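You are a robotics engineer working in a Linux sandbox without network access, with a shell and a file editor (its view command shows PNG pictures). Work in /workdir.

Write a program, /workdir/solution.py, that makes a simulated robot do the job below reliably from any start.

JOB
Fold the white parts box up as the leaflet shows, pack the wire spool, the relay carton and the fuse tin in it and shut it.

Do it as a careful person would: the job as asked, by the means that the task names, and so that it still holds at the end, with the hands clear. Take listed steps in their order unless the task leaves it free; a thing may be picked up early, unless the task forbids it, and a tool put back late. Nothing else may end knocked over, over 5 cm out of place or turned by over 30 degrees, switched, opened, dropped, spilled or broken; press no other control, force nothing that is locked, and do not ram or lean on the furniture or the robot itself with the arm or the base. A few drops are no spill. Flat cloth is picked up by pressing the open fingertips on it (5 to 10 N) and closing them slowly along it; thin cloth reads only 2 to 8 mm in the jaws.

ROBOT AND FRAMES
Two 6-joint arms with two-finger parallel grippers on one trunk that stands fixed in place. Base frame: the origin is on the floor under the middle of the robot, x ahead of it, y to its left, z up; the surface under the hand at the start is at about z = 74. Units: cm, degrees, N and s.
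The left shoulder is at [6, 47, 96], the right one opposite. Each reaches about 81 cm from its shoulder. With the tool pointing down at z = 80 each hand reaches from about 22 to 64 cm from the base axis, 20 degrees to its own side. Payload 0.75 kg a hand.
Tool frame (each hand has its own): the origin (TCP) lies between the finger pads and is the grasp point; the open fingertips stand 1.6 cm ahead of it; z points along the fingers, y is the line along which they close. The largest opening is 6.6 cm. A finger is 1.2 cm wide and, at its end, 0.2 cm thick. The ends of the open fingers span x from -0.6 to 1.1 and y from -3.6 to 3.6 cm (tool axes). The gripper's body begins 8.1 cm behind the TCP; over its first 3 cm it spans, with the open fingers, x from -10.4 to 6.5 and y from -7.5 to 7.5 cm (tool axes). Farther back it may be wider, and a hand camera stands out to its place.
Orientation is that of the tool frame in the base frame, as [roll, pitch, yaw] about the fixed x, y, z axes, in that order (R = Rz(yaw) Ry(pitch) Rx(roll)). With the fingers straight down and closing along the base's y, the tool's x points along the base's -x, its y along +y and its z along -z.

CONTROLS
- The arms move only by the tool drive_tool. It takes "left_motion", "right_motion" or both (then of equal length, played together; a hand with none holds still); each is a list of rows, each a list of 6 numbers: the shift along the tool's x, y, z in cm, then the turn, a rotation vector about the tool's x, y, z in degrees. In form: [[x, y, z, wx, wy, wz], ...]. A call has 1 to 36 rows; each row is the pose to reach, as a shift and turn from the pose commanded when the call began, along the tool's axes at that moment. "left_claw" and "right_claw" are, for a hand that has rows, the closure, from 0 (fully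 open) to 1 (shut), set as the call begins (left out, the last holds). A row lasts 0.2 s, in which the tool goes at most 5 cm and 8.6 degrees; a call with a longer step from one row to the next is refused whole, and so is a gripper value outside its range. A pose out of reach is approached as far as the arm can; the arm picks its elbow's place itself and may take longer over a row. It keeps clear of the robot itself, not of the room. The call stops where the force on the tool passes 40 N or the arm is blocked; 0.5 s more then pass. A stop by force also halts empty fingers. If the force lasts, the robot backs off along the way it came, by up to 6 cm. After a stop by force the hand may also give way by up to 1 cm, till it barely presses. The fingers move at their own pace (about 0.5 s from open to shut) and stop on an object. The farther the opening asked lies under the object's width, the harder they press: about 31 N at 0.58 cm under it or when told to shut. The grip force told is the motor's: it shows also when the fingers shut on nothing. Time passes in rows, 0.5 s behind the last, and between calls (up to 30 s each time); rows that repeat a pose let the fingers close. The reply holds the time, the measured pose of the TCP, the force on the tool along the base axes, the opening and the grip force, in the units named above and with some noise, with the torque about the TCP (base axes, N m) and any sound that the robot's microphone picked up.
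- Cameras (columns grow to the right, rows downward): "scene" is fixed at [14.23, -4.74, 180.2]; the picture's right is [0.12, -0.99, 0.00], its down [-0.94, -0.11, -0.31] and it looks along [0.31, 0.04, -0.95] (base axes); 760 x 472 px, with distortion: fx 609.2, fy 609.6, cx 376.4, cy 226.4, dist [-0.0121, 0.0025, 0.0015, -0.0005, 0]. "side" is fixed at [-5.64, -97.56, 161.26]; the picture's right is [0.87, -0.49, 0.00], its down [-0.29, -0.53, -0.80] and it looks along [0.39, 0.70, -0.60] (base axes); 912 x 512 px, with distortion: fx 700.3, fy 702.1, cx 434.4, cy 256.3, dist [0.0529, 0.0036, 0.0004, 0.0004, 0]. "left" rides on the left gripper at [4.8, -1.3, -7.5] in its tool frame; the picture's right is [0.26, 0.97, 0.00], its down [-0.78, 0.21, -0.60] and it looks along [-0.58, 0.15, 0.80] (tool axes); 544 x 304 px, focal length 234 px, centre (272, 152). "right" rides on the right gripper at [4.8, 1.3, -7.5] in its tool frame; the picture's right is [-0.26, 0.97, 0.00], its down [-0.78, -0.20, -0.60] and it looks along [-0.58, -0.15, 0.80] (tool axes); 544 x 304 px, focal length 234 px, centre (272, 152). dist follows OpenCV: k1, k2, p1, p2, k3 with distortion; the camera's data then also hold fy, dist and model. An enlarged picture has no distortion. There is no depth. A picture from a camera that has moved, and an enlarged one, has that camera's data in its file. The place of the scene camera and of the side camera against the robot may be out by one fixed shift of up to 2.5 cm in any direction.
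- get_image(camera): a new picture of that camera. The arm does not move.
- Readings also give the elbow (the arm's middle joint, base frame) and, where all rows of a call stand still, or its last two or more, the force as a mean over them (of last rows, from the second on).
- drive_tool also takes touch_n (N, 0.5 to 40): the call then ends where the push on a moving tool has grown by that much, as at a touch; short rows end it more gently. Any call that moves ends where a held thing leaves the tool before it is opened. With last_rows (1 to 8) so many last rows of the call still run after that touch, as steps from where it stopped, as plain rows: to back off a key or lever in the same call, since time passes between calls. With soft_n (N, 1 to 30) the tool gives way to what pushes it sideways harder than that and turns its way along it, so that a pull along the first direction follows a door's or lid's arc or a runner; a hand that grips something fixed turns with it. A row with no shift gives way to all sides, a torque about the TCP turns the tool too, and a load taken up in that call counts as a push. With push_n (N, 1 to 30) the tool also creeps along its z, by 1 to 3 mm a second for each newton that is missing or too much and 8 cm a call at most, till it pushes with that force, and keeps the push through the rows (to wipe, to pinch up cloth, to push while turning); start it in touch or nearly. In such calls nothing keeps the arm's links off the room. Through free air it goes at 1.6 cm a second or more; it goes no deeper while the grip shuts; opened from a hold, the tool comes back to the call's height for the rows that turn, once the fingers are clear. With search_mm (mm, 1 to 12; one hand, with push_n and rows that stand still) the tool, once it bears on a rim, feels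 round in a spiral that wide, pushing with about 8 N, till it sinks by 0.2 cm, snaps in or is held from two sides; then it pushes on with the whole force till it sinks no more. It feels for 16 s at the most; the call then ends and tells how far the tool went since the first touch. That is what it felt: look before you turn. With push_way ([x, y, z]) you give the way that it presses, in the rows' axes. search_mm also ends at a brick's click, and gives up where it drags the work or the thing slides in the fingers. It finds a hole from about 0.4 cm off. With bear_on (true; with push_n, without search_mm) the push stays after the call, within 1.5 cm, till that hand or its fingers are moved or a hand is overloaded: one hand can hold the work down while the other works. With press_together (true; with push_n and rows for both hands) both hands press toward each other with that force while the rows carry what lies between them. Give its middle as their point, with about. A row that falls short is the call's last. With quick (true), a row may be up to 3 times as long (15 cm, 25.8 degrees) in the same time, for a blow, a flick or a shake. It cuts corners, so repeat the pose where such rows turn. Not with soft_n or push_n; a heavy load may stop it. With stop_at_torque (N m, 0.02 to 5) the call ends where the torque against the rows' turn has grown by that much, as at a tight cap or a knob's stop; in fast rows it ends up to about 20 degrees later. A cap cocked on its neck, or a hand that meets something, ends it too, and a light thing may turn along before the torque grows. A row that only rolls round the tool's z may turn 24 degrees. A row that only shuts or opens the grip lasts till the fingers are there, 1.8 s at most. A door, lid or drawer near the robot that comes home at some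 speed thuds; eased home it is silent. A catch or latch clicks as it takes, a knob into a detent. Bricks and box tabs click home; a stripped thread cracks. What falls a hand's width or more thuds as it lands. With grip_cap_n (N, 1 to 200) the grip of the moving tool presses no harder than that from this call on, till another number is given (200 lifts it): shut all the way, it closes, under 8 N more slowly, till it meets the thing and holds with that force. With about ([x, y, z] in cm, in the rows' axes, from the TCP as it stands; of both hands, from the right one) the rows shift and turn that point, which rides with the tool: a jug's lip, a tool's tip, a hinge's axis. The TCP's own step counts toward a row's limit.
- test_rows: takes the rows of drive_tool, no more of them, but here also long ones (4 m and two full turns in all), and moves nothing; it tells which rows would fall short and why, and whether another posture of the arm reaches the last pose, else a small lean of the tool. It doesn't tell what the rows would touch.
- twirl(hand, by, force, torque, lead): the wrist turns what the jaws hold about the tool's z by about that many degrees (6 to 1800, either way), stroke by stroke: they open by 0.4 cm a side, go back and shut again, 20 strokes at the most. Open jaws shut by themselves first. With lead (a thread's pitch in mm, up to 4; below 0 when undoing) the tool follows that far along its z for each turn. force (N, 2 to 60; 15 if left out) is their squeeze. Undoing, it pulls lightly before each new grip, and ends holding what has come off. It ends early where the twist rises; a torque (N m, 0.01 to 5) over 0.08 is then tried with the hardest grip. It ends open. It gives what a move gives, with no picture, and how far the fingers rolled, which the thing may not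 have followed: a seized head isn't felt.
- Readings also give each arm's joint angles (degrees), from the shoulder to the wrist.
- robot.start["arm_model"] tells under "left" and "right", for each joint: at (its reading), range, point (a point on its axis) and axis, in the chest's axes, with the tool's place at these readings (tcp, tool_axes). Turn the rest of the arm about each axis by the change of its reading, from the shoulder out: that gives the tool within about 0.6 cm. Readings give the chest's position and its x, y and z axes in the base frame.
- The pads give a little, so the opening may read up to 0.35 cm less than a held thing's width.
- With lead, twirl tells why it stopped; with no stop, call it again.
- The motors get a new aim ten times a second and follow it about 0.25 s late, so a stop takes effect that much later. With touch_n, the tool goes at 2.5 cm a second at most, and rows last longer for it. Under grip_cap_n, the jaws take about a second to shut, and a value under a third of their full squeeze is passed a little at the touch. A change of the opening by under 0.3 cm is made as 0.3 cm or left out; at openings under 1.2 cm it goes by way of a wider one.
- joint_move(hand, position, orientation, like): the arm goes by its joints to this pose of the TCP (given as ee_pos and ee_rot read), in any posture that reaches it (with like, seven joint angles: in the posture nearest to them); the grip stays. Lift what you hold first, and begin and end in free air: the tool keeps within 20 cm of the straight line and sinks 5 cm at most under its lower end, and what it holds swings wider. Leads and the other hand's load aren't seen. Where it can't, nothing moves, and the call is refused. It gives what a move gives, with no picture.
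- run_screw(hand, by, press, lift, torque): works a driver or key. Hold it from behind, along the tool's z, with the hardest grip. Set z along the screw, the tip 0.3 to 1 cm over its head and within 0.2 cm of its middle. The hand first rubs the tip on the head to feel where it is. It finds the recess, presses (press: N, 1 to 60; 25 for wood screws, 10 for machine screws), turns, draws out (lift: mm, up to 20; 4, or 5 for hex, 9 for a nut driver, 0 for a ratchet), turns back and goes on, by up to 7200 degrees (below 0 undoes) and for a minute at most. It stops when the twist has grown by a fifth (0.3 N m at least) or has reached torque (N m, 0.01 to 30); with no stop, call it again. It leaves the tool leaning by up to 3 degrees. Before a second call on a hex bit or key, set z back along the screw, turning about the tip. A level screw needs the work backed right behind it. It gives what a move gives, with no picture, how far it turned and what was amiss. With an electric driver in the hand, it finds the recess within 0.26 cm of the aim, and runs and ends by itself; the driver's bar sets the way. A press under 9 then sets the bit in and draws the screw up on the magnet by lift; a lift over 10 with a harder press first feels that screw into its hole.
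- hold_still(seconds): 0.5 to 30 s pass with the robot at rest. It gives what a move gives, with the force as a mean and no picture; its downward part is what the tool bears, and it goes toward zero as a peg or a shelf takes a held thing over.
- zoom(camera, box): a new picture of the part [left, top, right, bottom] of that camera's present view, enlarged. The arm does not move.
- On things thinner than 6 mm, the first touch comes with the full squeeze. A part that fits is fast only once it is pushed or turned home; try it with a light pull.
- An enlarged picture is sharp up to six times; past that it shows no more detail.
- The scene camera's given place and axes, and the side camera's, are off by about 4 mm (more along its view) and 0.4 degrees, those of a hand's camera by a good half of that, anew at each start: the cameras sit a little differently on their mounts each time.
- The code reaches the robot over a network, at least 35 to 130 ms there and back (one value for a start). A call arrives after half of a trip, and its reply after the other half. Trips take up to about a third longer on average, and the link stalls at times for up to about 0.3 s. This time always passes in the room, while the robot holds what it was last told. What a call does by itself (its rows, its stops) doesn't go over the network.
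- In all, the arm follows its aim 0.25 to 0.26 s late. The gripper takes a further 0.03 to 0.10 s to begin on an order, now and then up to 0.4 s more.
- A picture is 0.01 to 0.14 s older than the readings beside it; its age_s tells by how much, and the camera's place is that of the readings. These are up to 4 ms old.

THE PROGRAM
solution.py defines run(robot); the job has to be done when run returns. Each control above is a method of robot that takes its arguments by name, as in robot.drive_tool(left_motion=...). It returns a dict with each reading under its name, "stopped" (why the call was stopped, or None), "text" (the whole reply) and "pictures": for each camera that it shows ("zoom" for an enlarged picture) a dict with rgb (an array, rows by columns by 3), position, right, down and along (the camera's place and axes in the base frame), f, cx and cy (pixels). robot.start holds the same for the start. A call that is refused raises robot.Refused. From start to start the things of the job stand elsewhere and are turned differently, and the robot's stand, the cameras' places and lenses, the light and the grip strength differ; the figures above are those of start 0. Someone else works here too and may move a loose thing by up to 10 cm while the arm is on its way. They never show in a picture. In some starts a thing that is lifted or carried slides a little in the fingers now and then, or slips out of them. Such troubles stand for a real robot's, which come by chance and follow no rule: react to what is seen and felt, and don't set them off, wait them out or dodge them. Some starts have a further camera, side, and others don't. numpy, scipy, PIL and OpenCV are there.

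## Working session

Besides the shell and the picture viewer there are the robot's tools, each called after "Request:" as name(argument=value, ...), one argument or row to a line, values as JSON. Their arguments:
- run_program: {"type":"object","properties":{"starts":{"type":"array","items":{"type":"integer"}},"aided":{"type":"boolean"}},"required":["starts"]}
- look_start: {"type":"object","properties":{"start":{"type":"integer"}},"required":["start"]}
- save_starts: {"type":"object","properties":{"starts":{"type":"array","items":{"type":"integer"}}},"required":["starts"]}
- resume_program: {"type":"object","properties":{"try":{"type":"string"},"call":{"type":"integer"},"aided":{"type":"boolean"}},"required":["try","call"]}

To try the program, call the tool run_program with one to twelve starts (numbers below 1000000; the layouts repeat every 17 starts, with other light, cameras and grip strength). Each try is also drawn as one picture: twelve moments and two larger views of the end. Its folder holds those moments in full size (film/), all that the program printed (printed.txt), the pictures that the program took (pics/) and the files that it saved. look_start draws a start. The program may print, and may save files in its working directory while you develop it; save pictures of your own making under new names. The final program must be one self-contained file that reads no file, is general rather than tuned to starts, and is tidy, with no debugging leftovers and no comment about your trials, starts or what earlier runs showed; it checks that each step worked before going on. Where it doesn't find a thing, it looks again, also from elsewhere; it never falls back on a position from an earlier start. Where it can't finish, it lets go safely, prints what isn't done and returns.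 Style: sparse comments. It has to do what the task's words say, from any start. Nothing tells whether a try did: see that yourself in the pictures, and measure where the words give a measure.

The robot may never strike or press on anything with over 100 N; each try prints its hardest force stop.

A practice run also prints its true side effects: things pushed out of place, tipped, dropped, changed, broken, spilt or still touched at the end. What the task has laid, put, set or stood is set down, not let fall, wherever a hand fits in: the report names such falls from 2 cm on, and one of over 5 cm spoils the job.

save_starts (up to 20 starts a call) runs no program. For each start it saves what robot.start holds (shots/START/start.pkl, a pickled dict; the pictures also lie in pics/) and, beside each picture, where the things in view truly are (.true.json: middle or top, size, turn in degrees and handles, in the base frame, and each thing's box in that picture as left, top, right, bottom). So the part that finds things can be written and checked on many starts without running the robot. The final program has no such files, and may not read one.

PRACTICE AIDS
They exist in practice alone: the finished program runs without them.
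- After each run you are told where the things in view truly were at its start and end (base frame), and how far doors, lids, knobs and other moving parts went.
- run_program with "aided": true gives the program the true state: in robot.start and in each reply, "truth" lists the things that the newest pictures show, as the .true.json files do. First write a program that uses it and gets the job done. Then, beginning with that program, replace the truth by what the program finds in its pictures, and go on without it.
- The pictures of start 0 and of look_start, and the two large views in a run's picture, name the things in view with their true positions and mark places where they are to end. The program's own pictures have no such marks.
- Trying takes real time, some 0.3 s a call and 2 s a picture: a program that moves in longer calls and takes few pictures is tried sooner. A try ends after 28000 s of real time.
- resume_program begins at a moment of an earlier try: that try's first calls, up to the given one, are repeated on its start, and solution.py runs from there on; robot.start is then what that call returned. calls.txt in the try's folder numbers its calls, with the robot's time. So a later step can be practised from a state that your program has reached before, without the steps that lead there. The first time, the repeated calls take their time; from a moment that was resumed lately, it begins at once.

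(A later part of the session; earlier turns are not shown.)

```bash
cd /workdir; cat src/d_job.py src/y_state.py src/z_dev.py
```

```text
# ---------------------------------------------------------------- the job

SPARE = [(48, 47), (58, 47), (59, 38)]  # places for things that lie in the way, on either side


class Job(Folding):
    def __init__(self, robot):
        super().__init__(robot)
        self.things = things()

    def calibrate(self):
        for arm in self.rig.arms:
            self.rig.place(arm, parked(arm))
        for _ in range(4):
            seen, views = self.eyes.find_blank(), []
            if seen is None:
                continue
            for arm in self.rig.arms:
                for joints in LOOKS:
                    self.rig.travel(arm, arm.fk(joints + arm.offset), JAWS)
                    self.wait(0.5)
                    views.append(self.eyes.hand(arm))
                self.park(arm)
            again = self.eyes.find_blank()
            box = self.eyes.calibrate(seen, views) if again is not None and norm(again - seen) < 0.3 else None
            if box is not None:
                self.eyes.settle_scene(box, again)
                return self.set_box(box)
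        raise Failed("the flat box was not found")

    def nearest(self, thing):
        return self.rig.arms[int(thing.pose[1, 3] < 0)]

    def search(self, wanted):
        """Looks for the things with the scene camera, then with the hands' cameras."""
        def views():
            for arm in self.rig.arms:
                self.park(arm)
            for y in (30, -30):
                yield self.eyes.scene(np.array([45, y, TABLE]), 60), np.array([45, y, TABLE]), 34
            for arm in self.rig.arms:
                for x, y in ((32, 42), (46, 42), (46, 24), (32, 24), (38, 6)):
                    spot = np.array([x, y * arm.side, TABLE])
                    self.come(arm, upright(arm, [spot + 22 * Z], Y), 22, JAWS)
                    self.wait(0.5)
                    yield self.eyes.hand(arm), spot + 6 * X, 20
                self.park(arm)

        for thing in wanted:
            thing.pose = None
        for view, middle, reach in views():
            for thing in wanted:
                if thing.pose is None:
                    thing.pose = thing.find(view, middle, reach, 0.2)
            if all(thing.pose is not None for thing in wanted):
                return
        raise Failed("not found: " + ", ".join(thing.name for thing in wanted if thing.pose is None))

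    def plan(self, arm, thing, targets, leans, height):
        """The best way of the hand from its grasp of the thing to one of the targets, or None."""
        best = (0, None)
        for lean in leans:
            grip = hand([0, 0, 0.45], [sin(lean), 0, -cos(lean)], -Y)
            for flip in range(0, 360, 30 if thing.round else 180):
                start = thing.pose @ about(np.zeros(3), Z, flip)
                for target in targets:
                    turn = rotvec(target[:3, :3] @ start[:3, :3].T)[2]
                    for turn in (turn, turn - 360 * np.sign(turn)):
                        over = [shift(0, 0, height) @ moved(start, *(target - start)[:2, 3] * t, turn * t) for t in ramp(0, 1, 0.08)]
                        way = [M @ grip for M in [shift(0, 0, 8) @ start, start] + over + [target]]
                        fixed, back = np.min([clearance(M) for M in way[1:]], axis=0)
                        room = min(arm.room(way) - 3, 20)
                        score = 100 + room + 4 * min(back, 0) - 0.05 * abs(turn) - 0.2 * abs(lean - 20)
                        if room > 0 and fixed > 1 and score > best[0]:
                            best = score, way[1:]
        return best[1]

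    def pull(self, arm, thing):
        """Slides a thing that no grasp suits towards the middle of the hand's reach."""
        start = apply(thing.pose, Z * thing.size[2])
        end = start + 8 * unit([42 - start[0], 38 * arm.side - start[1], 0])
        M = upright(arm, [start, end], np.cross(Z, start - arm.shoulder))
        self.come(arm, M, 8, 0)
        self.go(arm, [shift(0, 0, 1) @ M, M, pressing(M, 6), pressing(pose(M[:3, :3], end), 6)], step=1.0)
        self.let_go(arm, 8)
        self.search([thing])

    def carry(self, thing, targets, leans, height):
        """Takes the thing to one of the target poses; returns False if no grasp serves."""
        arm, width = self.nearest(thing), thing.size[1]
        for _ in range(4):
            way = self.plan(arm, thing, targets, leans, height)
            if way is None:
                return False
            self.come(arm, way[0], 8.5, JAWS)
            self.wait(0.5)
            before, thing.pose = thing.pose, thing.find(self.eyes.hand(arm), thing.pose[:3, 3], 5, 0.1)
            if DEBUG: log(' ', thing.name, before[:2, 3], thing.pose is not None and thing.pose[:2, 3], round(thing.score, 2))
            if thing.pose is None:
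                self.search([thing])
            elif norm((thing.pose - before)[:3, 3]) < 1.5:
                break
        else:
            raise Failed(f"the {thing.name} does not lie still")
        way = self.plan(arm, thing, targets, leans, height)
        if way is None:
            return False
        self.come(arm, way[0], 8.5, JAWS)
        self.go(arm, [shift(0, 0, 2.5) @ way[0], way[0]], step=1.5)
        self.go(arm, [way[0]] * 7, opening=0, cap=20)
        if DEBUG: show(self, 'grasped', arm, [])
        if abs(arm.opening - width + 0.15) > 0.5:
            self.go(arm, [way[0]] * 2, opening=JAWS)
            raise Failed(f"the {thing.name} was not grasped well")
        self.rig.carrying = True
        self.go(arm, way[1:-1], step=3.5)
        self.go(arm, [way[-2], shift(0, 0, 1) @ way[-1], way[-1], way[-1]], step=1.5)
        self.rig.carrying = False
        if DEBUG: show(self, 'set down', arm, [])
        self.go(arm, [way[-1]] * 3, opening=width + 0.9, cap=200)
        self.go(arm, [shift(0, 0, 8.5) @ way[-1]], step=2.0)
        self.go(arm, [arm.goal] * 3, opening=JAWS)
        thing.pose = thing.find(self.eyes.hand(arm), way[-1][:3, 3], 3, 0.1)
        if DEBUG: log(' ', thing.name, 'put', way[-1][:2, 3], thing.pose is not None and thing.pose[:2, 3], round(thing.score, 2))
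        if thing.pose is None:
            raise Failed(f"the {thing.name} did not arrive")
        return True

    def set_aside(self, thing):
        arm = self.nearest(thing)
        spots = [np.array([x, y * arm.side, TABLE]) for x, y in SPARE]
        spot = next(p for p in spots if all(norm(other.pose[:3, 3] - p) > 8 for other in self.things if other is not thing))
        targets = [pose(rot(Z, turn), spot) for turn in (-30, 0, 30)]
        if not self.carry(thing, targets, (0, 10, 20, 30, 40), 2.5):
            self.pull(arm, thing)

    def in_the_way(self, thing):
        x, y = thing.pose[0, 3], thing.pose[1, 3] * self.rear.side
        return x < 57 and -33 < y < 42 or x < 45 and y > 0

    def clear(self):
        self.search(self.things)
        for thing in self.things:
            for _ in range(3):
                if self.in_the_way(thing):
                    self.set_aside(thing)

    def bring(self, x, y):
        target = self.station(x, y)
        for _ in range(4):
            if norm(apply(self.box, [(0, -10, 0), (0, 20, 0)]) - apply(target, [(0, -10, 0), (0, 20, 0)]), axis=1).max() < 1.2:
                return
            self.drag(target)
        raise Failed("the blank could not be slid into place")

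    def fold_sides(self):
        for x, station in ((-1, (34, 5)), (1, (40.5, 4))):
            self.bring(*station)
            self.hold(self.rear, -1.5 * x, 6.5)
            self.raise_panel(self.front, ("side", x), (8.65 * x, -5), X * x, 5.35, -x, 150, 4)
            self.let_go(self.rear, 3)

    def fold_front(self):
        self.hold(self.rear, 0, 10)
        for x in (1, -1):
            self.fold_ear(self.front, ("front ear", x))
        self.hold(self.rear, 0, 4, force=20)
        self.raise_panel(self.front, "inner wall", (0, -13.5), -Y, 5.35, 1)
        self.roll_front()
        self.press_front()
        self.park(self.rear)
        self.slide(self.station(37, -3))
        self.look("wall top")

    def fold_back(self):
        self.hold(self.front, 0, -7.2, z=5.65, force=18, gap=3)
        for x in (-1, 1):
            self.fold_ear(self.rear, ("back ear", x))
        self.raise_panel(self.rear, "flap", (0, 27.26), Y, 4.6, -1)
        self.raise_back()

    def fold_lid(self):
        for x in (-1, 1):
            self.fold_wing(x)
        self.fold_flap()
        for x in (-1, 1):
            self.crease(self.rear, ("wing", x), (8.21 * x, 21.5), X * x, 166, 80)

    def pack(self):
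        self.let_go(self.front, 6)
        for thing in self.things:
            arm = self.nearest(thing)
            self.park(self.rig.arms[arm is self.rig.arms[0]])
            x, y = thing.berth
            along = self.way(Y) * self.rear.side
            point = apply(self.box, [0, 0.3, CARD]) + x * np.cross(along, Z) + y * along
            target = pose(np.column_stack([-arm.side * along, arm.side * np.cross(along, Z), Z]), point)
            for _ in range(3):
                if self.carry(thing, [target], (20,), 6.0):
                    break
                self.set_aside(thing)
        self.look()

    def shut(self):
        self.hold(self.front, 0, -7.2, z=5.65, force=18, gap=3)
        self.lift_lid()
        self.close_lid()
        for arm in self.rig.arms:
            self.park(arm)
        self.look("lid")
STATE=[]


# ---------------------------------------------------------------- development only
import pickle, time, traceback
np.set_printoptions(precision=2, suppress=True, linewidth=200)
DEBUG=True
LOG=open('out.txt','w'); TRUTH={}; TRACE=[]; PICS=[]; LOOKED=[]; JOB=[]; FIX=np.zeros(3); MARKS=[]
def log(*a): print(*a,file=LOG,flush=True)
def mock(): return type(JOB[0].rig.robot).__name__=='Mock'
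def plain(v):
    if isinstance(v,dict): return {k:plain(x) for k,x in v.items()}
    if isinstance(v,(list,tuple)): return [plain(x) for x in v]
    return v.tolist() if isinstance(v,(np.ndarray,np.generic)) else v
def state(job):
    e=job.eyes; S={a.name:dict({k:np.copy(getattr(a,k)) for k in ('command','joints','offset','base','goal','load','aim','way','bias','force','opening')},mount=e.mounts[a],error=e.errors[a].copy()) for a in job.rig.arms}
    S.update(box=job.box,angles=dict(job.angles),things=[t.pose for t in job.things],correction=e.correction,fix=FIX.copy(),lid_left=job.rear.side>0,whole=(e.whole.camera,e.whole.f,e.whole.centre,e.whole.rgb.shape),extra={k:getattr(job,k) for k in ('clicks',) if hasattr(job,k)})
    return S
_call=Rig.call
def _logged(self,control,**k):
    r=_call(self,control,**k); self.n=getattr(self,'n',0)+1; self.time=r.get('time_s') or getattr(self,'time',0)
    for t in r.get('truth') or []: TRUTH[t['name'].replace('white parts box ','')]=dict(t,n=self.n)
    extra=[l for l in r['text'].split('\n') if l.strip() and not l.startswith(('left_','right_','chest ','time_s','left joints','right joints','stops so far'))]
    if extra and control in('drive_tool','hold_still'): log('  !!',self.n,str(extra)[:150])
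    st=state(JOB[0]); TRACE.append((control,st))
    for name,p in (r.get('pictures') or {}).items(): PICS.append(dict(n=self.n,cam=k.get('camera',name),zoom=name=='zoom',pic=p,arms=st,truth=dict(TRUTH)))
    return r
Rig.call=_logged
def dump():
    pickle.dump((TRACE,MARKS),open('trace.pkl','wb')); pickle.dump(PICS,open('log.pkl','wb')); pickle.dump(LOOKED,open('looks.pkl','wb'))
def true_name(job,name):
    if isinstance(name,tuple): return ('right ' if (name[1]>0)==(job.rear.side<0) else 'left ')+{'wing':'lid wing'}.get(name[0],name[0])
    return {'flap':'lid flap'}.get(name,name)
def short(name): return ''.join(w[0] for w in name[0].split())+'+-'[name[1]<0] if isinstance(name,tuple) else ''.join(w[0] for w in name.split()) if ' ' in name else name
def true_box(job):
    t=TRUTH['white parts box']; M=pose(rot(Z,t['yaw']),[*t['centre'][:2],TABLE]+FIX); return M@np.diag([-job.rear.side,1,1,1])
def true_angles(job,age=3): return {p.name:TRUTH[k]['now'] for p in PANELS[1:] for k in [true_name(job,p.name)] if k in TRUTH and TRUTH[k]['n']>job.rig.n-age}
SHOWN={}
def show(job,tag,arm=None,cams=None):
    rig=job.rig
    if mock(): return
    s=f"{rig.n} {tag}:"
    if TRUTH:
        for c in cams if cams is not None else [arm.name if arm else 'scene']: rig.call('get_image',camera=c if c!='side' or SIDE else 'scene')
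        t=TRUTH['white parts box']; s+=f" {t['centre'][0]},{t['centre'][1]},{t['yaw']:.0f}"+(f" tilt {t['tilt']}" if t['tilt'] else '')
        for k,v in true_angles(job).items():
            if abs(v-SHOWN.get(k,0))>1.5: s+=f' {short(k)}={v:.0f}'; SHOWN[k]=v
    if arm:
        I=inv(job.box); M=arm.tip()
        s+=f" | {apply(I,M[:3,3]).round(1)} e{(I[:3,:3]@(M-arm.goal)[:3,3]).round(1)} F{(I[:3,:3]@arm.force).round(0)} op {arm.opening}"
    log(s.replace('  ',' ').replace('  ',' ').replace('. ',' ').replace('.]',']'))
def dev_look(job,views,names):
    A=true_angles(job); B=true_box(job)
    LOOKED.append(dict(n=job.rig.n,names=names,box=job.box,angles=dict(job.angles),true_box=B,true_angles={**true_angles(job,9999)},fresh=list(A),cameras=[v.camera for v in views]))
    job.box=B; job.angles.update({k:v for k,v in A.items() if k in names}); show(job,'look '+','.join(map(short,names)),None,[])
def begin(robot,restore=False):
    global SIDE
    for t in robot.start.get('truth') or []: TRUTH[t['name'].replace('white parts box ','')]=dict(t,n=0)
    if restore:
        robot.start['pictures']={c:robot.get_image(camera=c)['pictures'][c] for c in ('left','right','scene')}
        try: robot.start['pictures']['side']=robot.get_image(camera='side')['pictures']['side']
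        except Exception: pass
    SIDE='side' in robot.start['pictures']
    job=Job(robot); JOB.append(job); e=job.eyes; job.rig.n=0
    if restore:
        S=next(s for s in STATE if max(np.abs(np.array(s[a.name]['joints'])-a.joints).max() for a in job.rig.arms)<1 and norm(np.array(s['whole'][0])-e.whole.camera)<0.1)
        for a in job.rig.arms:
            s={k:np.array(v) for k,v in S[a.name].items()}; e.mounts[a],e.errors[a]=s.pop('mount'),s.pop('error')
            for k in ('command','offset','base','goal','load','aim','way','bias'): setattr(a,k,s[k])
        job.box=np.array(S['box']); job.angles.update(S['angles']); e.correction=np.array(S['correction']); FIX[:]=S['fix']
        job.front,job.rear=job.rig.arms[::-1] if S['lid_left'] else job.rig.arms
        for t,p in zip(job.things,S['things']): t.pose=None if p is None else np.array(p)
        for k,v in S['extra'].items(): setattr(job,k,v)
    return job
def stages(job,names):
    try:
        for name in names.split():
            MARKS.append((name,job.rig.n)); log('==',name,job.rig.n,getattr(job.rig,'time',0)); getattr(job,name)()
            if name=='calibrate' and TRUTH: FIX[:]=(job.box-true_box(job))[:3,3]; log('fix',FIX)
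        log('== end',job.rig.n,job.rig.time)
    except Failed as e: log('FAILED',e); print(e)
    except Exception: log(traceback.format_exc()); traceback.print_exc()
    finally: dump()
```

```bash
cd /workdir; cat src/b_things.py src/b_tune.py
```

```text
# ---------------------------------------------------------------- the things to pack

class Thing:
    """size is length, width and height; berth is its place from the box's middle, along the base axes.

    The thing is known by a patch (length, width, height) of a certain tint."""

    def __init__(self, name, size, patches, tints, berth):
        self.name, self.size, self.patches, self.tints, self.berth = name, size, patches, tints, berth
        self.round = size[0] == size[1]
        self.pose = None

    def tint(self, view, middle):
        """Redness for the spool, else blueness; for the carton's white label, the other two are left out."""
        r, g, b = np.log(np.moveaxis(cv2.GaussianBlur(view.rgb, (0, 0), 0.7), -1, 0) + 8)
        label = np.ones((int(2.6 * view.scale(middle)) | 1,) * 2, np.uint8)
        red = cv2.morphologyEx(np.clip(r + b - 2 * g, -0.1, 0.6), cv2.MORPH_CLOSE, label)
        blue = np.minimum(b - r, 0.6)
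        if self.name == "relay carton":
            blue[(red > 0.35) | (cv2.morphologyEx(blue, cv2.MORPH_CLOSE, label) > 0.3)] = -1
        return 1.7 * red if self.round else blue

    def find(self, view, middle, reach, step=0.15):
        """The pose within reach of middle where the patch stands out best from all four sides, or None."""
        tint = self.tint(view, middle)
        offsets = np.arange(-reach - 4, reach + 4, step)
        grid = np.stack(np.meshgrid(offsets, offsets, [0], indexing="ij"), -1)[:, :, 0]
        outside = norm(grid, axis=-1) > reach

        def mean(image, long, wide):
            return cv2.blur(image, (int(wide / step) | 1, int(long / step) | 1))

        best = (0, None)
        for length, width, height in self.patches:
            for angle in range(0, 90 if self.round else 180, 5):
                frame = pose(rot(Z, angle), [*middle[:2], TABLE])
                points = apply(frame, grid) + height * Z
                image = cv2.remap(tint, view.project(points).astype(np.float32), None, cv2.INTER_LINEAR, borderValue=9)
                inner = mean(image, length - 0.3, width - 0.3)
                rims = mean(image, 0.4, width * 0.7), mean(image, length * 0.7, 0.4)
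                steps = inner - [np.roll(rims[axis], side * round((half + 0.2) / step), axis)
                                 for axis, half in enumerate((length / 2, width / 2)) for side in (1, -1)]
                score = np.minimum(steps.min(0) + 0.5 * steps.mean(0), 3 * steps.min(0))
                score[outside | (inner < self.tints[0]) | (inner > self.tints[1]) | (np.abs(points[..., 0] - 45) > 27)] = 0
                if score.max() > best[0]:
                    best = score.max(), frame @ shift(*grid.reshape(-1, 3)[score.argmax()])
        if DEBUG: self.score = best[0]
        return best[1] if best[0] > 0.35 else None


def things():
    return [Thing("wire spool", (4.8, 4.8, 1.8), [(4.8, 4.8, 1.2)], (0.3, 2), (0, -3.1)),
            Thing("relay carton", (5.6, 4.0, 1.9), [(4.6, 3.1, 1.9), (5.6, 4.0, 1.9)], (-1.1, 0.1), (3.2, 2.6)),
            Thing("fuse tin", (6.1, 3.7, 1.7), [(6.1, 3.7, 1.3)], (0.1, 2), (-3.3, 2.5))]


# ---------------------------------------------------------------- calibration

LOOKS = np.array([(1, 0, 133, 75, 44, 111), (46, -11, 131, 64, 36, 78), (51, 48, 44, 21, 95, 46), (72, 52, 48, -19, 103, 60),
                  (62, 5, 127, -44, 48, -42), (73, 26, 88, -57, 57, -110), (4, 20, 116, 54, 75, -95)], float)
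FINGER = np.array([(1.4, 4.41, -2.5), (0.92, 3.31, -0.08), (-0.07, 3.28, -0.14), (-1.08, 3.56, -3.0)])
# How far off each arm may be: its six joints, then the seats of its base and of its camera (three shifts, three turns).
DOUBT = np.array([1, 1, 1, 3, 3, 3, 0.5, 0.5, 0.1, 0.15, 0.4, 0.01, 0.25, 0.25, 0.45, 0.22, 0.22, 0.22])


def finger_edges():
    """The outlines of the open fingertips, as seen by the hand's camera."""
    edges = []
    for side in (1, -1):
        corners = FINGER * [1, side, 1]
        inside = corners.mean(0) + [0, 0.3 * side, -1]
        for a, b in zip(corners, corners[1:]):
            for point in a + np.outer(np.linspace(0.15, 0.85, 6), b - a):
                edges.append([point, point + 0.1 * unit(b - a), point + 0.05 * (inside - point)])
    return np.array(edges)


class Eyes:
    def __init__(self, rig):
        self.rig = rig
        pictures = rig.robot.start["pictures"]
        self.mounts = {arm: inv(arm.read @ TIP) @ camera_of(pictures[arm.name]) for arm in rig.arms}
        self.errors = {arm: np.zeros(6) for arm in rig.arms}
        self.whole = View(pictures["scene"], camera_of(pictures["scene"]))
        self.correction = np.eye(4)

    def camera(self, arm, joints):
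        return arm.fk(joints + arm.offset) @ nudged(self.mounts[arm], self.errors[arm])

    def hand(self, arm):
        picture = self.rig.call("get_image", camera=arm.name)["pictures"][arm.name]
        joints = arm.ik(arm.base @ camera_of(picture) @ inv(self.mounts[arm]), arm.joints)
        joints = arm.joints if joints is None else joints
        view = View(picture, self.camera(arm, joints))
        view.arm, view.joints = arm, joints
        return view

    def scene(self, middle=None, size=None):
        """The scene camera's picture, or its enlarged part round a point."""
        if middle is None:
            picture = self.rig.call("get_image", camera="scene")["pictures"]["scene"]
        else:
            at = self.whole.project(middle, self.correction @ self.whole.camera)
            frame = np.array(self.whole.rgb.shape[1::-1])
            half = np.minimum(self.whole.scale(middle) * size / 2, frame / 2)
            at = np.clip(at, half, frame - half)
            picture = self.rig.call("zoom", camera="scene", box=np.r_[at - half, at + half].astype(int).tolist())["pictures"]["zoom"]
        return View(picture, self.correction @ camera_of(picture))

    def find_blank(self):
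        view = self.scene()
        box = view.search(shift(42, 0, TABLE), {}, 24, 180, 1.2)
        box = view.refine(view.search(box, {}, 1.5, 5, 0.3), {})
        return box if view.support(box, view.edges(box, {}))[0] > 0.5 else None

    def adjust(self, values):
        for arm, own in zip(self.rig.arms, values.reshape(2, -1)):
            seat = shift(*arm.shoulder)
            arm.offset, arm.base, self.errors[arm] = own[:6], nudged(seat, own[6:12]) @ inv(seat), own[12:]

    def calibrate(self, seen, views):
        """Fits the arms' errors to hand views of the flat blank and of the fingertips; returns the blank's pose."""
        fingers, values = finger_edges(), np.zeros(3 + 2 * len(DOUBT))

        def misses(values):
            self.adjust(values[3:])
            box = moved(seen, *values[:3])
            return np.concatenate([view.misses(matches, box, self.camera(view.arm, view.joints)) for view, matches in blanks] +
                                  [view.misses(matches, np.eye(4), nudged(self.mounts[view.arm], self.errors[view.arm]))
                                   for view, matches in tips])

        for radius in (20, 10, 5, 2):
            box, blanks, tips = moved(seen, *values[:3]), [], []
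            for view in views:
                view.camera = nudged(self.mounts[view.arm], self.errors[view.arm])
                tips.append((view, view.steps(np.eye(4), fingers, radius)))
                view.camera = self.camera(view.arm, view.joints)
                if radius == 20:
                    view.camera = box @ inv(view.search(box, {}, 7, 8, 0.8)) @ view.camera
                matches = view.align(box, radius)
                if len(matches[0]) > 50 and view.support(box, view.edges(box, {}))[0] > 0.6:
                    blanks.append((view, matches))
            if min(sum(view.arm is arm for view, _ in blanks) for arm in self.rig.arms) < (2 if radius > 2 else 5):
                return None
            values = fit(misses, values, np.r_[5, 5, 5, DOUBT, DOUBT] / 3, radius / 6 + 0.6)
        miss = np.abs(misses(values)).mean()
        if DEBUG: log('calibrated', len(blanks), round(miss, 2), values[:3], '\n', values[3:].reshape(2, -1))
        for arm in self.rig.arms:
            arm.recalibrated()
        return moved(seen, *values[:3]) if miss < 0.6 else None

    def settle_scene(self, box, seen):
        """Corrects the scene camera, which showed the blank at seen, by the blank's true pose."""
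        self.correction = box @ inv(seen) @ self.correction
        view = self.scene(apply(box, [0, 6, 0]), 60)
        before = view.camera
        view.align(box, 8)
        self.correction = view.camera @ inv(before) @ self.correction
```

```bash
cd /workdir; dev/mk "calibrate clear fold_sides fold_front fold_back fold_lid pack shut"; tail -2 solution.py
```

```text
    finally: dump()
def run(robot): stages(begin(robot,False),'calibrate clear fold_sides fold_front fold_back fold_lid pack shut')
```

Request:
run_program(
  starts=[1,2],
  aided=true,
)

```text
start 1: the program ran to its end; ended at 543 s after 333 calls; force stops 0; side effects: parcel front is still touched; parcel inner is still touched; parcel does not stay where it was left; picture: runs/052_start1/film.png
truly, at the start (base frame, cm): white parts box middle [33.2, 9.9, 74.1], turned -142.0 degrees; wire spool middle [54.4, 38.8, 74.9], turned 175.0 degrees; white parts box inside top [33.3, 9.8, 74.3], turned -142.0 degrees; relay carton middle [26.2, -30.8, 74.9], turned -39.0 degrees; fuse tin middle [40.7, -38.1, 74.8], turned -72.0 degrees; white parts box front wall middle [26.8, 18.1, 74.1], turned to -0.0 degrees (shut 90.0, open 0.0); white parts box left side middle [42.1, 16.9, 74.1], turned to -0.0 degrees (shut 90.0, open 0.0); white parts box back wall middle [39.5, 1.8, 74.1], turned to -0.0 degrees (shut 90.0, open 0.0); white parts box wall top middle [25.0, 20.4, 74.1], turned to -0.0 degrees (shut 90.0, open 0.0); white parts box right side middle [24.2, 3.0, 74.1], turned to -0.0 degrees (shut 90.0, open 0.0); white parts box left front ear middle [35.8, 25.0, 74.1], turned to -0.0 degrees (shut 90.0, open 0.0); white parts box inner wall middle [23.2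, 22.8, 74.1], turned to -0.0 degrees (shut 90.0, open 0.0); white parts box right lid wing middle [37.6, -12.5, 74.1], turned to 0.0 degrees (shut 90.0, open 0.0); white parts box right front ear middle [17.9, 11.1, 74.1], turned to -0.0 degrees (shut 90.0, open 0.0); white parts box left back ear middle [48.4, 8.8, 74.1], turned to 0.0 degrees (shut 90.0, open 0.0); white parts box right back ear middle [30.5, -5.1, 74.1], turned to 0.0 degrees (shut 90.0, open 0.0)
truly, at the end (base frame, cm): white parts box middle [38.1, -1.5, 75.6], turned -131.0 degrees; wire spool middle [54.4, 38.8, 74.9], turned 175.0 degrees; white parts box inside top [38.2, -1.6, 75.8], turned -131.0 degrees; relay carton middle [47.4, -47.3, 74.9], turned -150.0 degrees; fuse tin middle [57.6, -47.1, 74.8], turned -31.0 degrees; white parts box wall top middle [32.6, 4.0, 80.7], turned to 52.2 degrees (shut 90.0, open 0.0); white parts box inner wall middle [33.4, 3.0, 78.5], turned to 109.3 degrees (shut 90.0, open 0.0); white parts box front wall middle [32.3, 3.8, 77.9], turned to 89.0 degrees (shut 90.0, open 0.0); white parts box right back ear middle [40.1, -14.6, 79.9], turned to -7.5 degrees (shut 90.0, open 0.0); white parts box left side middle [43.9, 5.4, 77.1], turned to 88.1 degrees (shut 90.0, open 0.0); white parts box back wall middle [45.9, -8.2, 76.2], turned to 0.6 degrees (shut 90.0, open 0.0); white parts box right front ear middle [28.9, -0.8, 78.7], turned to 89.5 degrees (shut 90.0, open 0.0); white parts box lid middle [53.4, -14.5, 76.9], turned to 0.9 degrees (shut 90.0, open 0.0); white parts box right lid wing middle [47.0, -22.4, 78.2], turned to 0.3 degrees (shut 90.0, open 0.0); white parts box right side middle [32.5, -7.7, 79.4], turned to 88.1 degrees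 (shut 90.0, open 0.0); white parts box left back ear middle [51.7, -1.2, 77.6], turned to -0.9 degrees (shut 90.0, open 0.0)
truly, parts that move: white parts box front wall turns from 90 (shut) to 0 (open) degrees: -0 at the start, -0.2 to 90.5 on the way, 89 at the end; white parts box left side turns from 90 (shut) to 0 (open) degrees: -0 at the start, -0 to 140.8 on the way, 88.1 at the end; white parts box back wall turns from 90 (shut) to 0 (open) degrees: -0 at the start, -1.1 to 1.2 on the way, 0.6 at the end; white parts box wall top turns from 90 (shut) to 0 (open) degrees: -0 at the start, -0 to 69.6 on the way, 52.2 at the end; white parts box right side turns from 90 (shut) to 0 (open) degrees: -0 at the start, -0 to 143.4 on the way, 88.1 at the end; white parts box left front ear turns from 90 (shut) to 0 (open) degrees: -0 at the start, -12.8 to 147 on the way, 89.5 at the end; white parts box inner wall turns from 90 (shut) to 0 (open) degrees: -0 at the start, -0 to 123.4 on the way, 109.3 at the end; white parts box right lid wing turns from 90 (shut) to 0 (open) degrees: 0 at the start, 0 to 0.4 on the way, 0.3 at the end
the right hand cannot reach [50.  -5.3 82.1]

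start 2: the program ran to its end; ended at 689 s after 372 calls; force stops 0; side effects: parcel inner is still touched; parcel left dust is still touched; picture: runs/052_start2/film.png
truly, at the start (base frame, cm): white parts box middle [38.8, -8.7, 74.1], turned 14.0 degrees; wire spool middle [36.4, 41.0, 74.9], turned 26.0 degrees; white parts box inside top [38.8, -8.5, 74.3], turned 14.0 degrees; relay carton middle [58.1, -28.0, 74.9], turned -153.0 degrees; fuse tin middle [38.9, -44.9, 74.8], turned -76.0 degrees; white parts box back wall middle [36.4, 1.4, 74.1], turned to -0.0 degrees (shut 90.0, open 0.0); white parts box lid middle [34.0, 10.9, 74.1], turned to 0.0 degrees (shut 90.0, open 0.0); white parts box left back ear middle [25.4, -1.4, 74.1], turned to 0.0 degrees (shut 90.0, open 0.0); white parts box left lid wing middle [24.0, 8.8, 74.1], turned to 0.0 degrees (shut 90.0, open 0.0); white parts box right back ear middle [47.4, 4.0, 74.1], turned to 0.0 degrees (shut 90.0, open 0.0); white parts box right lid wing middle [43.9, 13.6, 74.1], turned to 0.0 degrees (shut 90.0, open 0.0); white parts box lid flap middle [31.8, 19.9, 74.1], turned to 0.0 degrees (shut 90.0, open 0.0); white parts box left side middle [27.8, -11.4, 74.1], turned to -0.0 degrees (shut 90.0, open 0.0); white parts box right side middle [49.8, -6.0, 74.1], turned to -0.0 degrees (shut 90.0, open 0.0); white parts box inner wall middle [42.7, -24.5, 74.1], turned to -0.0 degrees (shut 90.0, open 0.0); white parts box wall top middle [42.0, -21.6, 74.1], turned to -0.0 degrees (shut 90.0, open 0.0)
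truly, at the end (base frame, cm): white parts box middle [35.1, 5.8, 74.2], turned 0.0 degrees; wire spool middle [46.9, 47.4, 74.9], turned -18.0 degrees; white parts box inside top [35.1, 6.0, 74.3], turned 0.0 degrees; relay carton middle [58.1, -28.0, 74.9], turned -153.0 degrees; fuse tin middle [38.9, -44.9, 74.8], turned -76.0 degrees; white parts box wall top middle [35.1, -7.1, 75.8], turned to 42.4 degrees (shut 90.0, open 0.0); white parts box inner wall middle [35.1, -5.2, 77.7], turned to 85.8 degrees (shut 90.0, open 0.0); white parts box front wall middle [35.1, -4.4, 74.8], turned to 15.5 degrees (shut 90.0, open 0.0); white parts box left lid wing middle [25.0, 24.8, 78.7], turned to 0.1 degrees (shut 90.0, open 0.0); white parts box left front ear middle [29.2, -1.6, 77.0], turned to 87.6 degrees (shut 90.0, open 0.0); white parts box right front ear middle [41.1, -1.7, 77.1], turned to 87.5 degrees (shut 90.0, open 0.0); white parts box lid flap middle [35.2, 31.3, 84.7], turned to 23.0 degrees (shut 90.0, open 0.0); white parts box lid middle [35.2, 24.5, 78.5], turned to 37.9 degrees (shut 90.0, open 0.0); white parts box left side middle [26.3, 5.8, 76.9], turned to 86.7 degrees (shut 90.0, open 0.0); white parts box right side middle [44.1, 5.8, 76.9], turned to 84.4 degrees (shut 90.0, open 0.0); white parts box left back ear middle [29.3, 13.3, 77.1], turned to 87.8 degrees (shut 90.0, open 0.0)
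truly, parts that move: white parts box back wall turns from 90 (shut) to 0 (open) degrees: -0 at the start, -1.3 to 2.6 on the way, -1.3 at the end; white parts box lid turns from 90 (shut) to 0 (open) degrees: 0 at the start, -0.3 to 98.2 on the way, 37.9 at the end; white parts box left back ear turns from 90 (shut) to 0 (open) degrees: 0 at the start, -25.2 to 147.8 on the way, 87.8 at the end; white parts box left lid wing turns from 90 (shut) to 0 (open) degrees: 0 at the start, 0 to 0.2 on the way, 0.1 at the end; white parts box right back ear turns from 90 (shut) to 0 (open) degrees: 0 at the start, -14.9 to 147.8 on the way, 87.8 at the end; white parts box right lid wing turns from 90 (shut) to 0 (open) degrees: 0 at the start, 0 to 0.5 on the way, 0.4 at the end; white parts box lid flap turns from 90 (shut) to 0 (open) degrees: 0 at the start, 0 to 35.3 on the way, 23 at the end; white parts box left side turns from 90 (shut) to 0 (open) degrees: -0 at the start, -0 to 145.3 on the way, 86.7 at the end
the left hand cannot reach [29.2 12.6 89.2]
```

```bash
cd /workdir; dev/o 052
```

```text
#### 052_start1
== calibrate 0 0
calibrated 14 0.29 [ 0.68 -0.81  0.6 ] 
 [[-0.48  0.09  0.07  0.64 -0.29  3.68  0.08  0.02  0.03  0.01 -0.02  0.   -0.13 -0.15 -0.04  0.17 -0.02 -0.27]
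 [ 0.06  0.26  0.01  1.05 -2.01 -0.15 -0.09 -0.01  0.06 -0.02 -0.17  0.    0.06  0.03  0.43 -0.12  0.09  0.27]]
fix [0.23 0.25 0.  ]
== clear 49 96.7
  relay carton [ 26.62 -30.8 ] [ 26.67 -30.58] 0.83
59 grasped: 33.2,9.9,-142 | [30.7 27.9 0.4] e[ 0.2 0 -0.1] F[1 0 2] op 3.91
61 set down: 33.2,9.9,-142 | [23.7 54 0.4] e[-0.1 -0 -0.1] F[1 1 2] op 3.91
  relay carton put [ 48. -47.] [ 48.78 -46.79] 0.6
  fuse tin [ 41.36 -38.13] [ 41.29 -37.95] 0.6
72 grasped: 33.2,9.9,-142 | [23.8 42.5 0.2] e[ 0.3 -0.2 -0.3] F[ 1 -1 1] op 3.61
74 set down: 33.2,9.9,-142 | [15.6 60.1 0.5] e[-0.3 -0.1 0 ] F[0 1 1] op 3.61
  fuse tin put [ 58. -47.] [ 58.19 -46.88] 0.77
== fold_sides 78 159.4
84 look : 33.2,9.9,-142
91 look : 35.0,5.2,-166
97 look : 35.0,5.2,-166
104 look : 34.5,4.6,-174
110 look : 34.5,4.6,-174
117 look : 33.9,5.1,-179
128 look s-: 33.9,5.1,-179
131 rolled lean 4: 33.6,5.2,-178 s-=31 | [-10.4 -5.5 1.6] e[-0 -0.5 -0.1] F[-12 4 11] op 5.38
139 look s-: 33.6,5.2,-178 s-=12
142 rolled lean 4: 33.4,5.4,-176 s-=52 | [-10.2 -5.4 1.9] e[-0.1 -0.4 -0.2] F[-7 2 14] op 5.1
150 look s-: 33.4,5.4,-176 s-=26
152 swept: 33.3,5.5,-176 s-=141 fe-=-13 be-=-13 | [-2.3 -5.2 2.7] e[-0.6 -0.2 0.3] F[-2 -0 8] op 6.59
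158 look s-: 33.3,5.5,-176 s-=83 fe-=-1 be-=-1
166 look : 33.3,5.5,-176
173 look : 40.0,3.7,-179
184 look s+: 40.0,3.7,-179
187 rolled lean 4: 40.0,3.6,-179 s+=32 | [10.6 -5.3 1.5] e[ 0.1 -0.3 -0.2] F[13 -5 28] op 5.61
195 look s+: 40.0,3.6,-179 s+=13
198 rolled lean 4: 40.0,3.6,-179 s+=55 | [10.1 -5.1 1.8] e[-0 -0.1 -0.2] F[ 9 -4 26] op 5.25
206 look s+: 40.0,3.6,-179 s+=28
208 swept: 40.0,3.5,-179 s+=143 fe+=-20 be+=-20 | [ 1.9 -4.8 2.7] e[0.2 0.2 0.3] F[ 6 -4 8] op 6.59
214 look s+: 40.0,3.5,-179 s+=85 fe+=-8 be+=-8
== fold_front 215 357.5
225 look fe+: 40.0,3.5,-179
227 ear taken: 40.0,3.5,-179 s+=89 | [ 9.1 -10.8 3.7] e[-0 -0.1 0.1] F[ 2 -3 1] op 0.21
230 ear bent: 40.0,3.5,-179 fe+=148 | [ 6.8 -4.1 3.7] e[-0.1 0.4 0.1] F[-1 1 0] op 0.23
238 look fe+: 40.0,3.5,-179 s+=85 fe+=88
243 look fe-: 40.0,3.5,-179
245 ear taken: 40.0,3.5,-179 s-=91 | [ -8.7 -10.7 3.7] e[ 0 -0 0.1] F[-4 3 1] op 0.21
248 ear bent: 40.0,3.5,-179 fe-=147 | [-6.8 -4.3 3.7] e[0 0.2 0.1] F[ 2 -2 2] op 0.21
256 look fe-: 40.0,3.5,-179 s-=84 fe-=87
265 look iw: 40.0,3.5,-179
268 rolled lean 0: 40.0,3.5,-179 wt=14 iw=18 | [ 0.1 -15.4 1.5] e[ 0.1 -0.1 -0.2] F[ 4 -15 26] op 5.46
276 look iw: 40.0,3.4,-179 wt=1 iw=4
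279 rolled lean 0: 39.9,3.4,-179 wt=13 iw=34 | [ -0 -15.1 1.9] e[-0 -0.2 -0.2] F[ 3 -11 25] op 5.4
287 look iw: 39.9,3.4,-179 wt=1 iw=15
290 rolled lean 0: 39.9,3.4,-179 wt=10 iw=49 | [ 0.2 -14.9 1.8] e[ 0.2 0 -0.3] F[ 3 -10 25] op 5.04
298 look iw: 39.9,3.3,-179 wt=1 iw=20
303 front up: 40.0,3.2,-180 fe+=90 fe-=90 fw=90 wt=8 iw=35 | [-4.6 -7.7 6.9] e[-0.1 0.2 0.2] F[ 2 -4 2] op 6.59
305 front over: 40.0,3.2,-180 wt=13 iw=100 | [-4.5 -7.2 4.7] e[ 0 -0 -0.2] F[ 2 -3 4] op 6.59
309 clamped: 40.0,3.2,-180 s+=87 s-=87 wt=52 iw=123 | [-4.5 -7 1.9] e[0 0.4 0.6] F[ 1 -0 4] op 1.07
314 pressed: 40.0,3.2,-180 wt=70 iw=104 | [ 6.2 -7 5.8] e[ 0.2 0.2 -0 ] F[-3 -4 28] op 0.0
325 look wt: 37.0,-1.8,179 tilt 11 fw=88 wt=49 iw=98
== fold_back 325 531.9
333 look be-: 38.1,-1.5,-131 tilt 8 wt=52 iw=109
FAILED the right hand cannot reach [50.  -5.3 82.1]
#### 052_start2
== calibrate 0 0
calibrated 14 0.28 [ 1.4  -1.14 -0.53] 
 [[-0.74 -0.44 -0.4   3.52 -2.38 -0.04  0.16  0.06 -0.02 -0.03  0.45  0.    0.15  0.46  0.14  0.07  0.16 -0.07]
 [ 0.38 -0.01 -0.05 -2.26 -2.64  0.54 -0.18 -0.05 -0.02 -0.12  0.2   0.    0.46 -0.22 -0.14 -0.05 -0.05  0.14]]
fix [ 0.94 -0.46  0.  ]
== clear 49 100.9
  wire spool [37.56 40.49] [37.42 40.66] 1.36
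59 grasped: 38.8,-8.7,14 | [-9.1 49 0.4] e[ 0.3 0 -0 ] F[-0 1 2] op 4.71
61 set down: 38.8,-8.7,14 | [-21.2 52.6 0.4] e[-0 -0.1 -0 ] F[-1 0 0] op 4.71
  wire spool put [48. 47.] [47.91 47.04] 1.39
== fold_sides 65 145.1
71 look : 38.8,-8.7,14
78 look : 33.9,-5.0,3
84 look : 33.9,-5.0,3
91 look : 32.9,-4.4,0
102 look s-: 32.9,-4.4,0
105 rolled lean 4: 32.6,-4.4,-1 s-=31 | [-10.3 -5.4 1.6] e[ 0.1 -0.4 -0.1] F[-12 2 11] op 5.4
113 look s-: 32.6,-4.4,-1 s-=12
116 rolled lean 4: 32.4,-4.5,-2 s-=52 | [-10.1 -5.3 2 ] e[-0 -0.3 -0.1] F[-8 3 14] op 5.09
124 look s-: 32.4,-4.5,-2 s-=26
126 swept: 32.4,-4.5,-2 s-=142 fe-=-15 be-=-15 | [-2 -4.9 2.8] e[-0.3 0.1 0.4] F[-2 -1 8] op 6.61
132 look s-: 32.4,-4.5,-2 s-=84 fe-=-2 be-=-2
140 look : 32.4,-4.5,-2
147 look : 39.2,-3.5,-1
158 look s+: 39.2,-3.5,-1
161 rolled lean 4: 39.2,-3.4,-1 s+=32 | [10.6 -5.2 1.6] e[ 0.1 -0.2 -0.1] F[12 -5 26] op 5.7
169 look s+: 39.2,-3.4,-1 s+=13
172 rolled lean 4: 39.2,-3.4,-1 s+=56 | [10.1 -5.1 1.9] e[-0 -0.1 -0.2] F[10 -4 27] op 5.28
180 look s+: 39.2,-3.4,-1 s+=28
182 swept: 39.2,-3.4,-1 s+=145 fe+=-25 be+=-25 | [ 1.8 -4.8 2.7] e[0.1 0.2 0.2] F[ 6 -4 7] op 6.61
188 look s+: 39.2,-3.4,-1 s+=86 fe+=-11 be+=-11
== fold_front 189 341.7
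199 look fe+: 39.2,-3.4,-1
201 ear taken: 39.2,-3.4,-1 s+=90 | [ 9.3 -10.6 3.6] e[-0.1 0 -0 ] F[ 2 -1 2] op 0.19
204 ear bent: 39.2,-3.4,-1 fe+=148 | [ 6.7 -4.3 3.6] e[-0.1 0.2 0 ] F[ 2 -3 2] op 0.23
212 look fe+: 39.2,-3.4,-1 s+=86 fe+=88
217 look fe-: 39.2,-3.4,-1
219 ear taken: 39.2,-3.4,-1 s-=91 | [ -8.7 -10.6 3.6] e[ 0 0.1 -0 ] F[-4 2 0] op 0.23
222 ear bent: 39.2,-3.4,-1 fe-=148 | [-6.8 -4.4 3.6] e[ 0 0.1 -0 ] F[ 2 -2 1] op 0.23
230 look fe-: 39.2,-3.4,-1 s-=84 fe-=88
239 look iw: 39.2,-3.4,-1
242 rolled lean 0: 39.2,-3.4,-1 wt=14 iw=19 | [ 0.2 -15.4 1.5] e[ 0.2 -0.1 -0.1] F[ 5 -16 28] op 5.59
250 look iw: 39.2,-3.3,-1 wt=1 iw=5
253 rolled lean 0: 39.2,-3.3,-1 wt=9 iw=40 | [ 0.1 -15.1 1.9] e[ 0.1 -0.1 -0.1] F[ 5 -11 28] op 5.43
261 look iw: 39.2,-3.3,-1 wt=1 iw=19
266 front up: 39.2,-3.2,-1 fe+=90 fe-=90 fw=90 wt=8 iw=36 | [-4.7 -7.6 7 ] e[-0.2 0.3 0.3] F[ 2 -3 1] op 6.61
268 front over: 39.2,-3.2,-1 wt=13 iw=100 | [-4.6 -7.3 4.8] e[-0.1 -0.1 -0.1] F[ 3 -4 3] op 6.57
272 clamped: 39.2,-3.2,-1 s-=88 wt=57 iw=122 | [-4.5 -7.2 1.8] e[0 0.2 0.5] F[1 1 7] op 0.8
277 pressed: 39.3,-3.2,-1 s+=88 wt=70 iw=104 | [ 6.1 -6.9 5.8] e[ 0.1 0.3 -0 ] F[-4 -3 29] op 0.0
288 look wt: 36.0,2.2,0 tilt 10 fw=85 wt=43 iw=93 bw=3 lid=2
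== fold_back 288 510.2
296 look be-: 35.2,5.3,0 s+=86 s-=84 fe+=88 fe-=88 fw=19 iw=89 bw=-0 lid=0
298 ear taken: 35.1,5.3,0 s-=90 | [-8.8 11 3.5] e[-0 0.3 -0.1] F[-1 -0 0] op 0.19
301 ear bent: 35.1,5.6,0 be-=148 fw=16 iw=86 | [-6.8 4.5 3.5] e[ 0 0.1 -0.1] F[2 2 1] op 0.23
309 look be-: 35.3,5.7,-1 s-=85 be-=88
314 look be+: 35.3,5.7,-1
316 ear taken: 35.2,5.8,0 s+=90 | [ 9.3 10.8 3.7] e[0 0.1 0.1] F[2 2 0] op 0.19
319 ear bent: 35.3,5.8,-1 be+=148 fw=15 | [6.8 4.5 3.6] e[-0.1 0.1 -0 ] F[2 3 2] op 0.23
327 look be+: 35.2,5.8,0 s+=87 be+=88
333 look flap: 35.2,5.8,0
336 rolled lean 0: 35.2,6.0,0 wt=40 iw=82 flap=35 | [ 0.2 29 1.5] e[0.2 0.3 0 ] F[ 4 15 30] op 5.02
344 look flap: 35.2,5.8,0 wt=43 iw=85 flap=15
349 back up: 35.4,5.5,-1 tilt 4 fw=21 wt=46 iw=88 lid=98 flap=28 | [-0.4 4.6 18.5] e[-0.4 -0.1 0.2] F[1 1 0] op 3.12
355 look bw,lid,flap: 35.2,5.6,0 fw=16 wt=44 lid=38 flap=23
== fold_lid 355 640.6
359 wing taken 55 1: 35.2,5.7,0 | [-11.2 13.3 14.2] e[ 0.1 0.1 -0.3] F[2 2 0] op 0.0
368 look bw,lid,flap,w-: 35.2,5.8,0 iw=86
371 wing taken 55 -1: 35.1,5.8,0 | [11 21.7 6.6] e[-0.3 0 0 ] F[-1 0 -1] op 0.23
FAILED the left hand cannot reach [29.2 12.6 89.2]
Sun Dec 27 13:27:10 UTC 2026
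```

View /workdir/runs/052_start1/film.png

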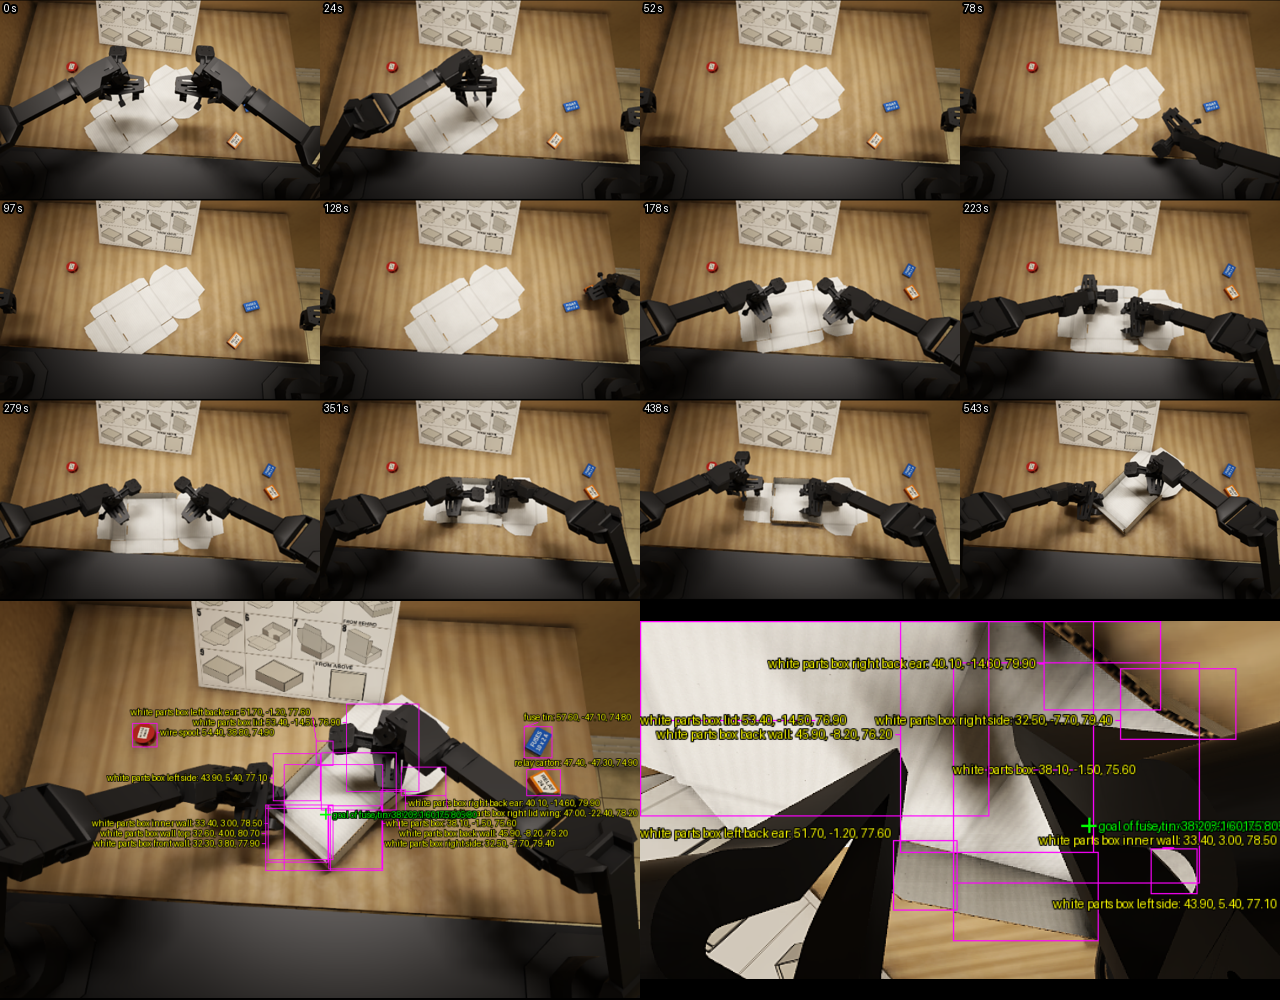

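```bash
cd /workdir; grep -l -i "click" runs/*/out.txt | tr '\n' ' '; echo; for f in $(grep -l -i "click" runs/*/out.txt | tail -4); do echo "## $f"; grep -n -i -B7 -A4 "click" $f | cut -c1-220 | head -30; done; ls dev runs/050*
```

```text
runs/044_start7/out.txt 
## runs/044_start7/out.txt
1-[ 64.69  47.42  67.81  -1.31  37.55 156.31]
2-7 press 0: 39.6,3.0,-178.0 fw=90 iw=119 Ls=88 Rs=88 wt=60 | [ 6.2 -7.2  6. ] err [ 0.16 -0.06  0.01] r [0. 0. 0.] F [-0. -0.  1.] op 0.0
3-9 press 8: 39.6,3.0,-178.0 fw=90 iw=119 Ls=88 Rs=88 wt=60 | [ 6.2 -7.   5.8] err [ 0.21  0.11 -0.16] r [ 0. -0.  0.] F [-0. -1.  8.] op 0.0
4-11 press 16: 39.6,3.0,-178.0 fw=90 iw=119 Ls=88 Rs=88 wt=61 | [ 6.3 -6.8  5.7] err [ 0.29  0.33 -0.25] r [ 1. -1.  0.] F [-1. -2. 15.] op 0.0
5-13 press 24: 39.6,3.0,-178.0 fw=90 iw=116 Ls=88 Rs=88 wt=64 | [ 6.3 -6.8  5.7] err [ 0.3   0.34 -0.28] r [ 1. -1. -0.] F [-2. -5. 22.] op 0.0
6-15 press 30: 39.6,3.0,-178.0 fw=90 iw=110 Ls=88 Rs=88 wt=70 | [ 6.3 -6.7  5.6] err [ 0.3   0.4  -0.35] r [ 1. -1. -0.] F [-4. -7. 27.] op 0.0
7:  !! 17 ['heard: click, click']
8-18 F open: 39.6,3.0,-178.0 fw=90 iw=97 Ls=89 Rs=89 wt=82 | [-4.6 -7.1  2.1] err [-0.22  0.38  0.78] r [ 1.  1. -0.] F [-1. -1. -1.] op 2.96
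9-20 L up: 39.6,3.0,-178.0 fw=90 iw=97 Ls=89 Rs=89 wt=82 | [ 6.3 -6.6  8.4] err [-0.02  0.05 -0.09] r [-0.  0. -0.] F [-1. -1. -1.] op 0.0
dev:
V.py
at
c_fold_old.py
cal4.pkl
e1.py
e10.py
e11.py
e12.py
e2.py
e3.py
e4.py
e5.py
e6.py
e7.py
e8.py
e9.py
flat.py
geo.py
kin.py
lib0.py
lib1.py
mk
mk.sh
mock.py
mock_more.py
mont.py
o
reach.py
rect.py
t.py
tr.py
v1.py
v10.py
v11.py
v12.py
v2.py
v3.py
v4.py
v5.py
v6.py
v7.py
v8.py
v9.py
x1.py
x2.py
x3.py
x4.py
x5.py
x6.py
x7.py
x8.py
x9.py
z_dev_old.py

runs/050_start7:
calls.txt
film
film.png
log.pkl
out.txt
pics
printed.txt
solution.py
trace.pkl
```

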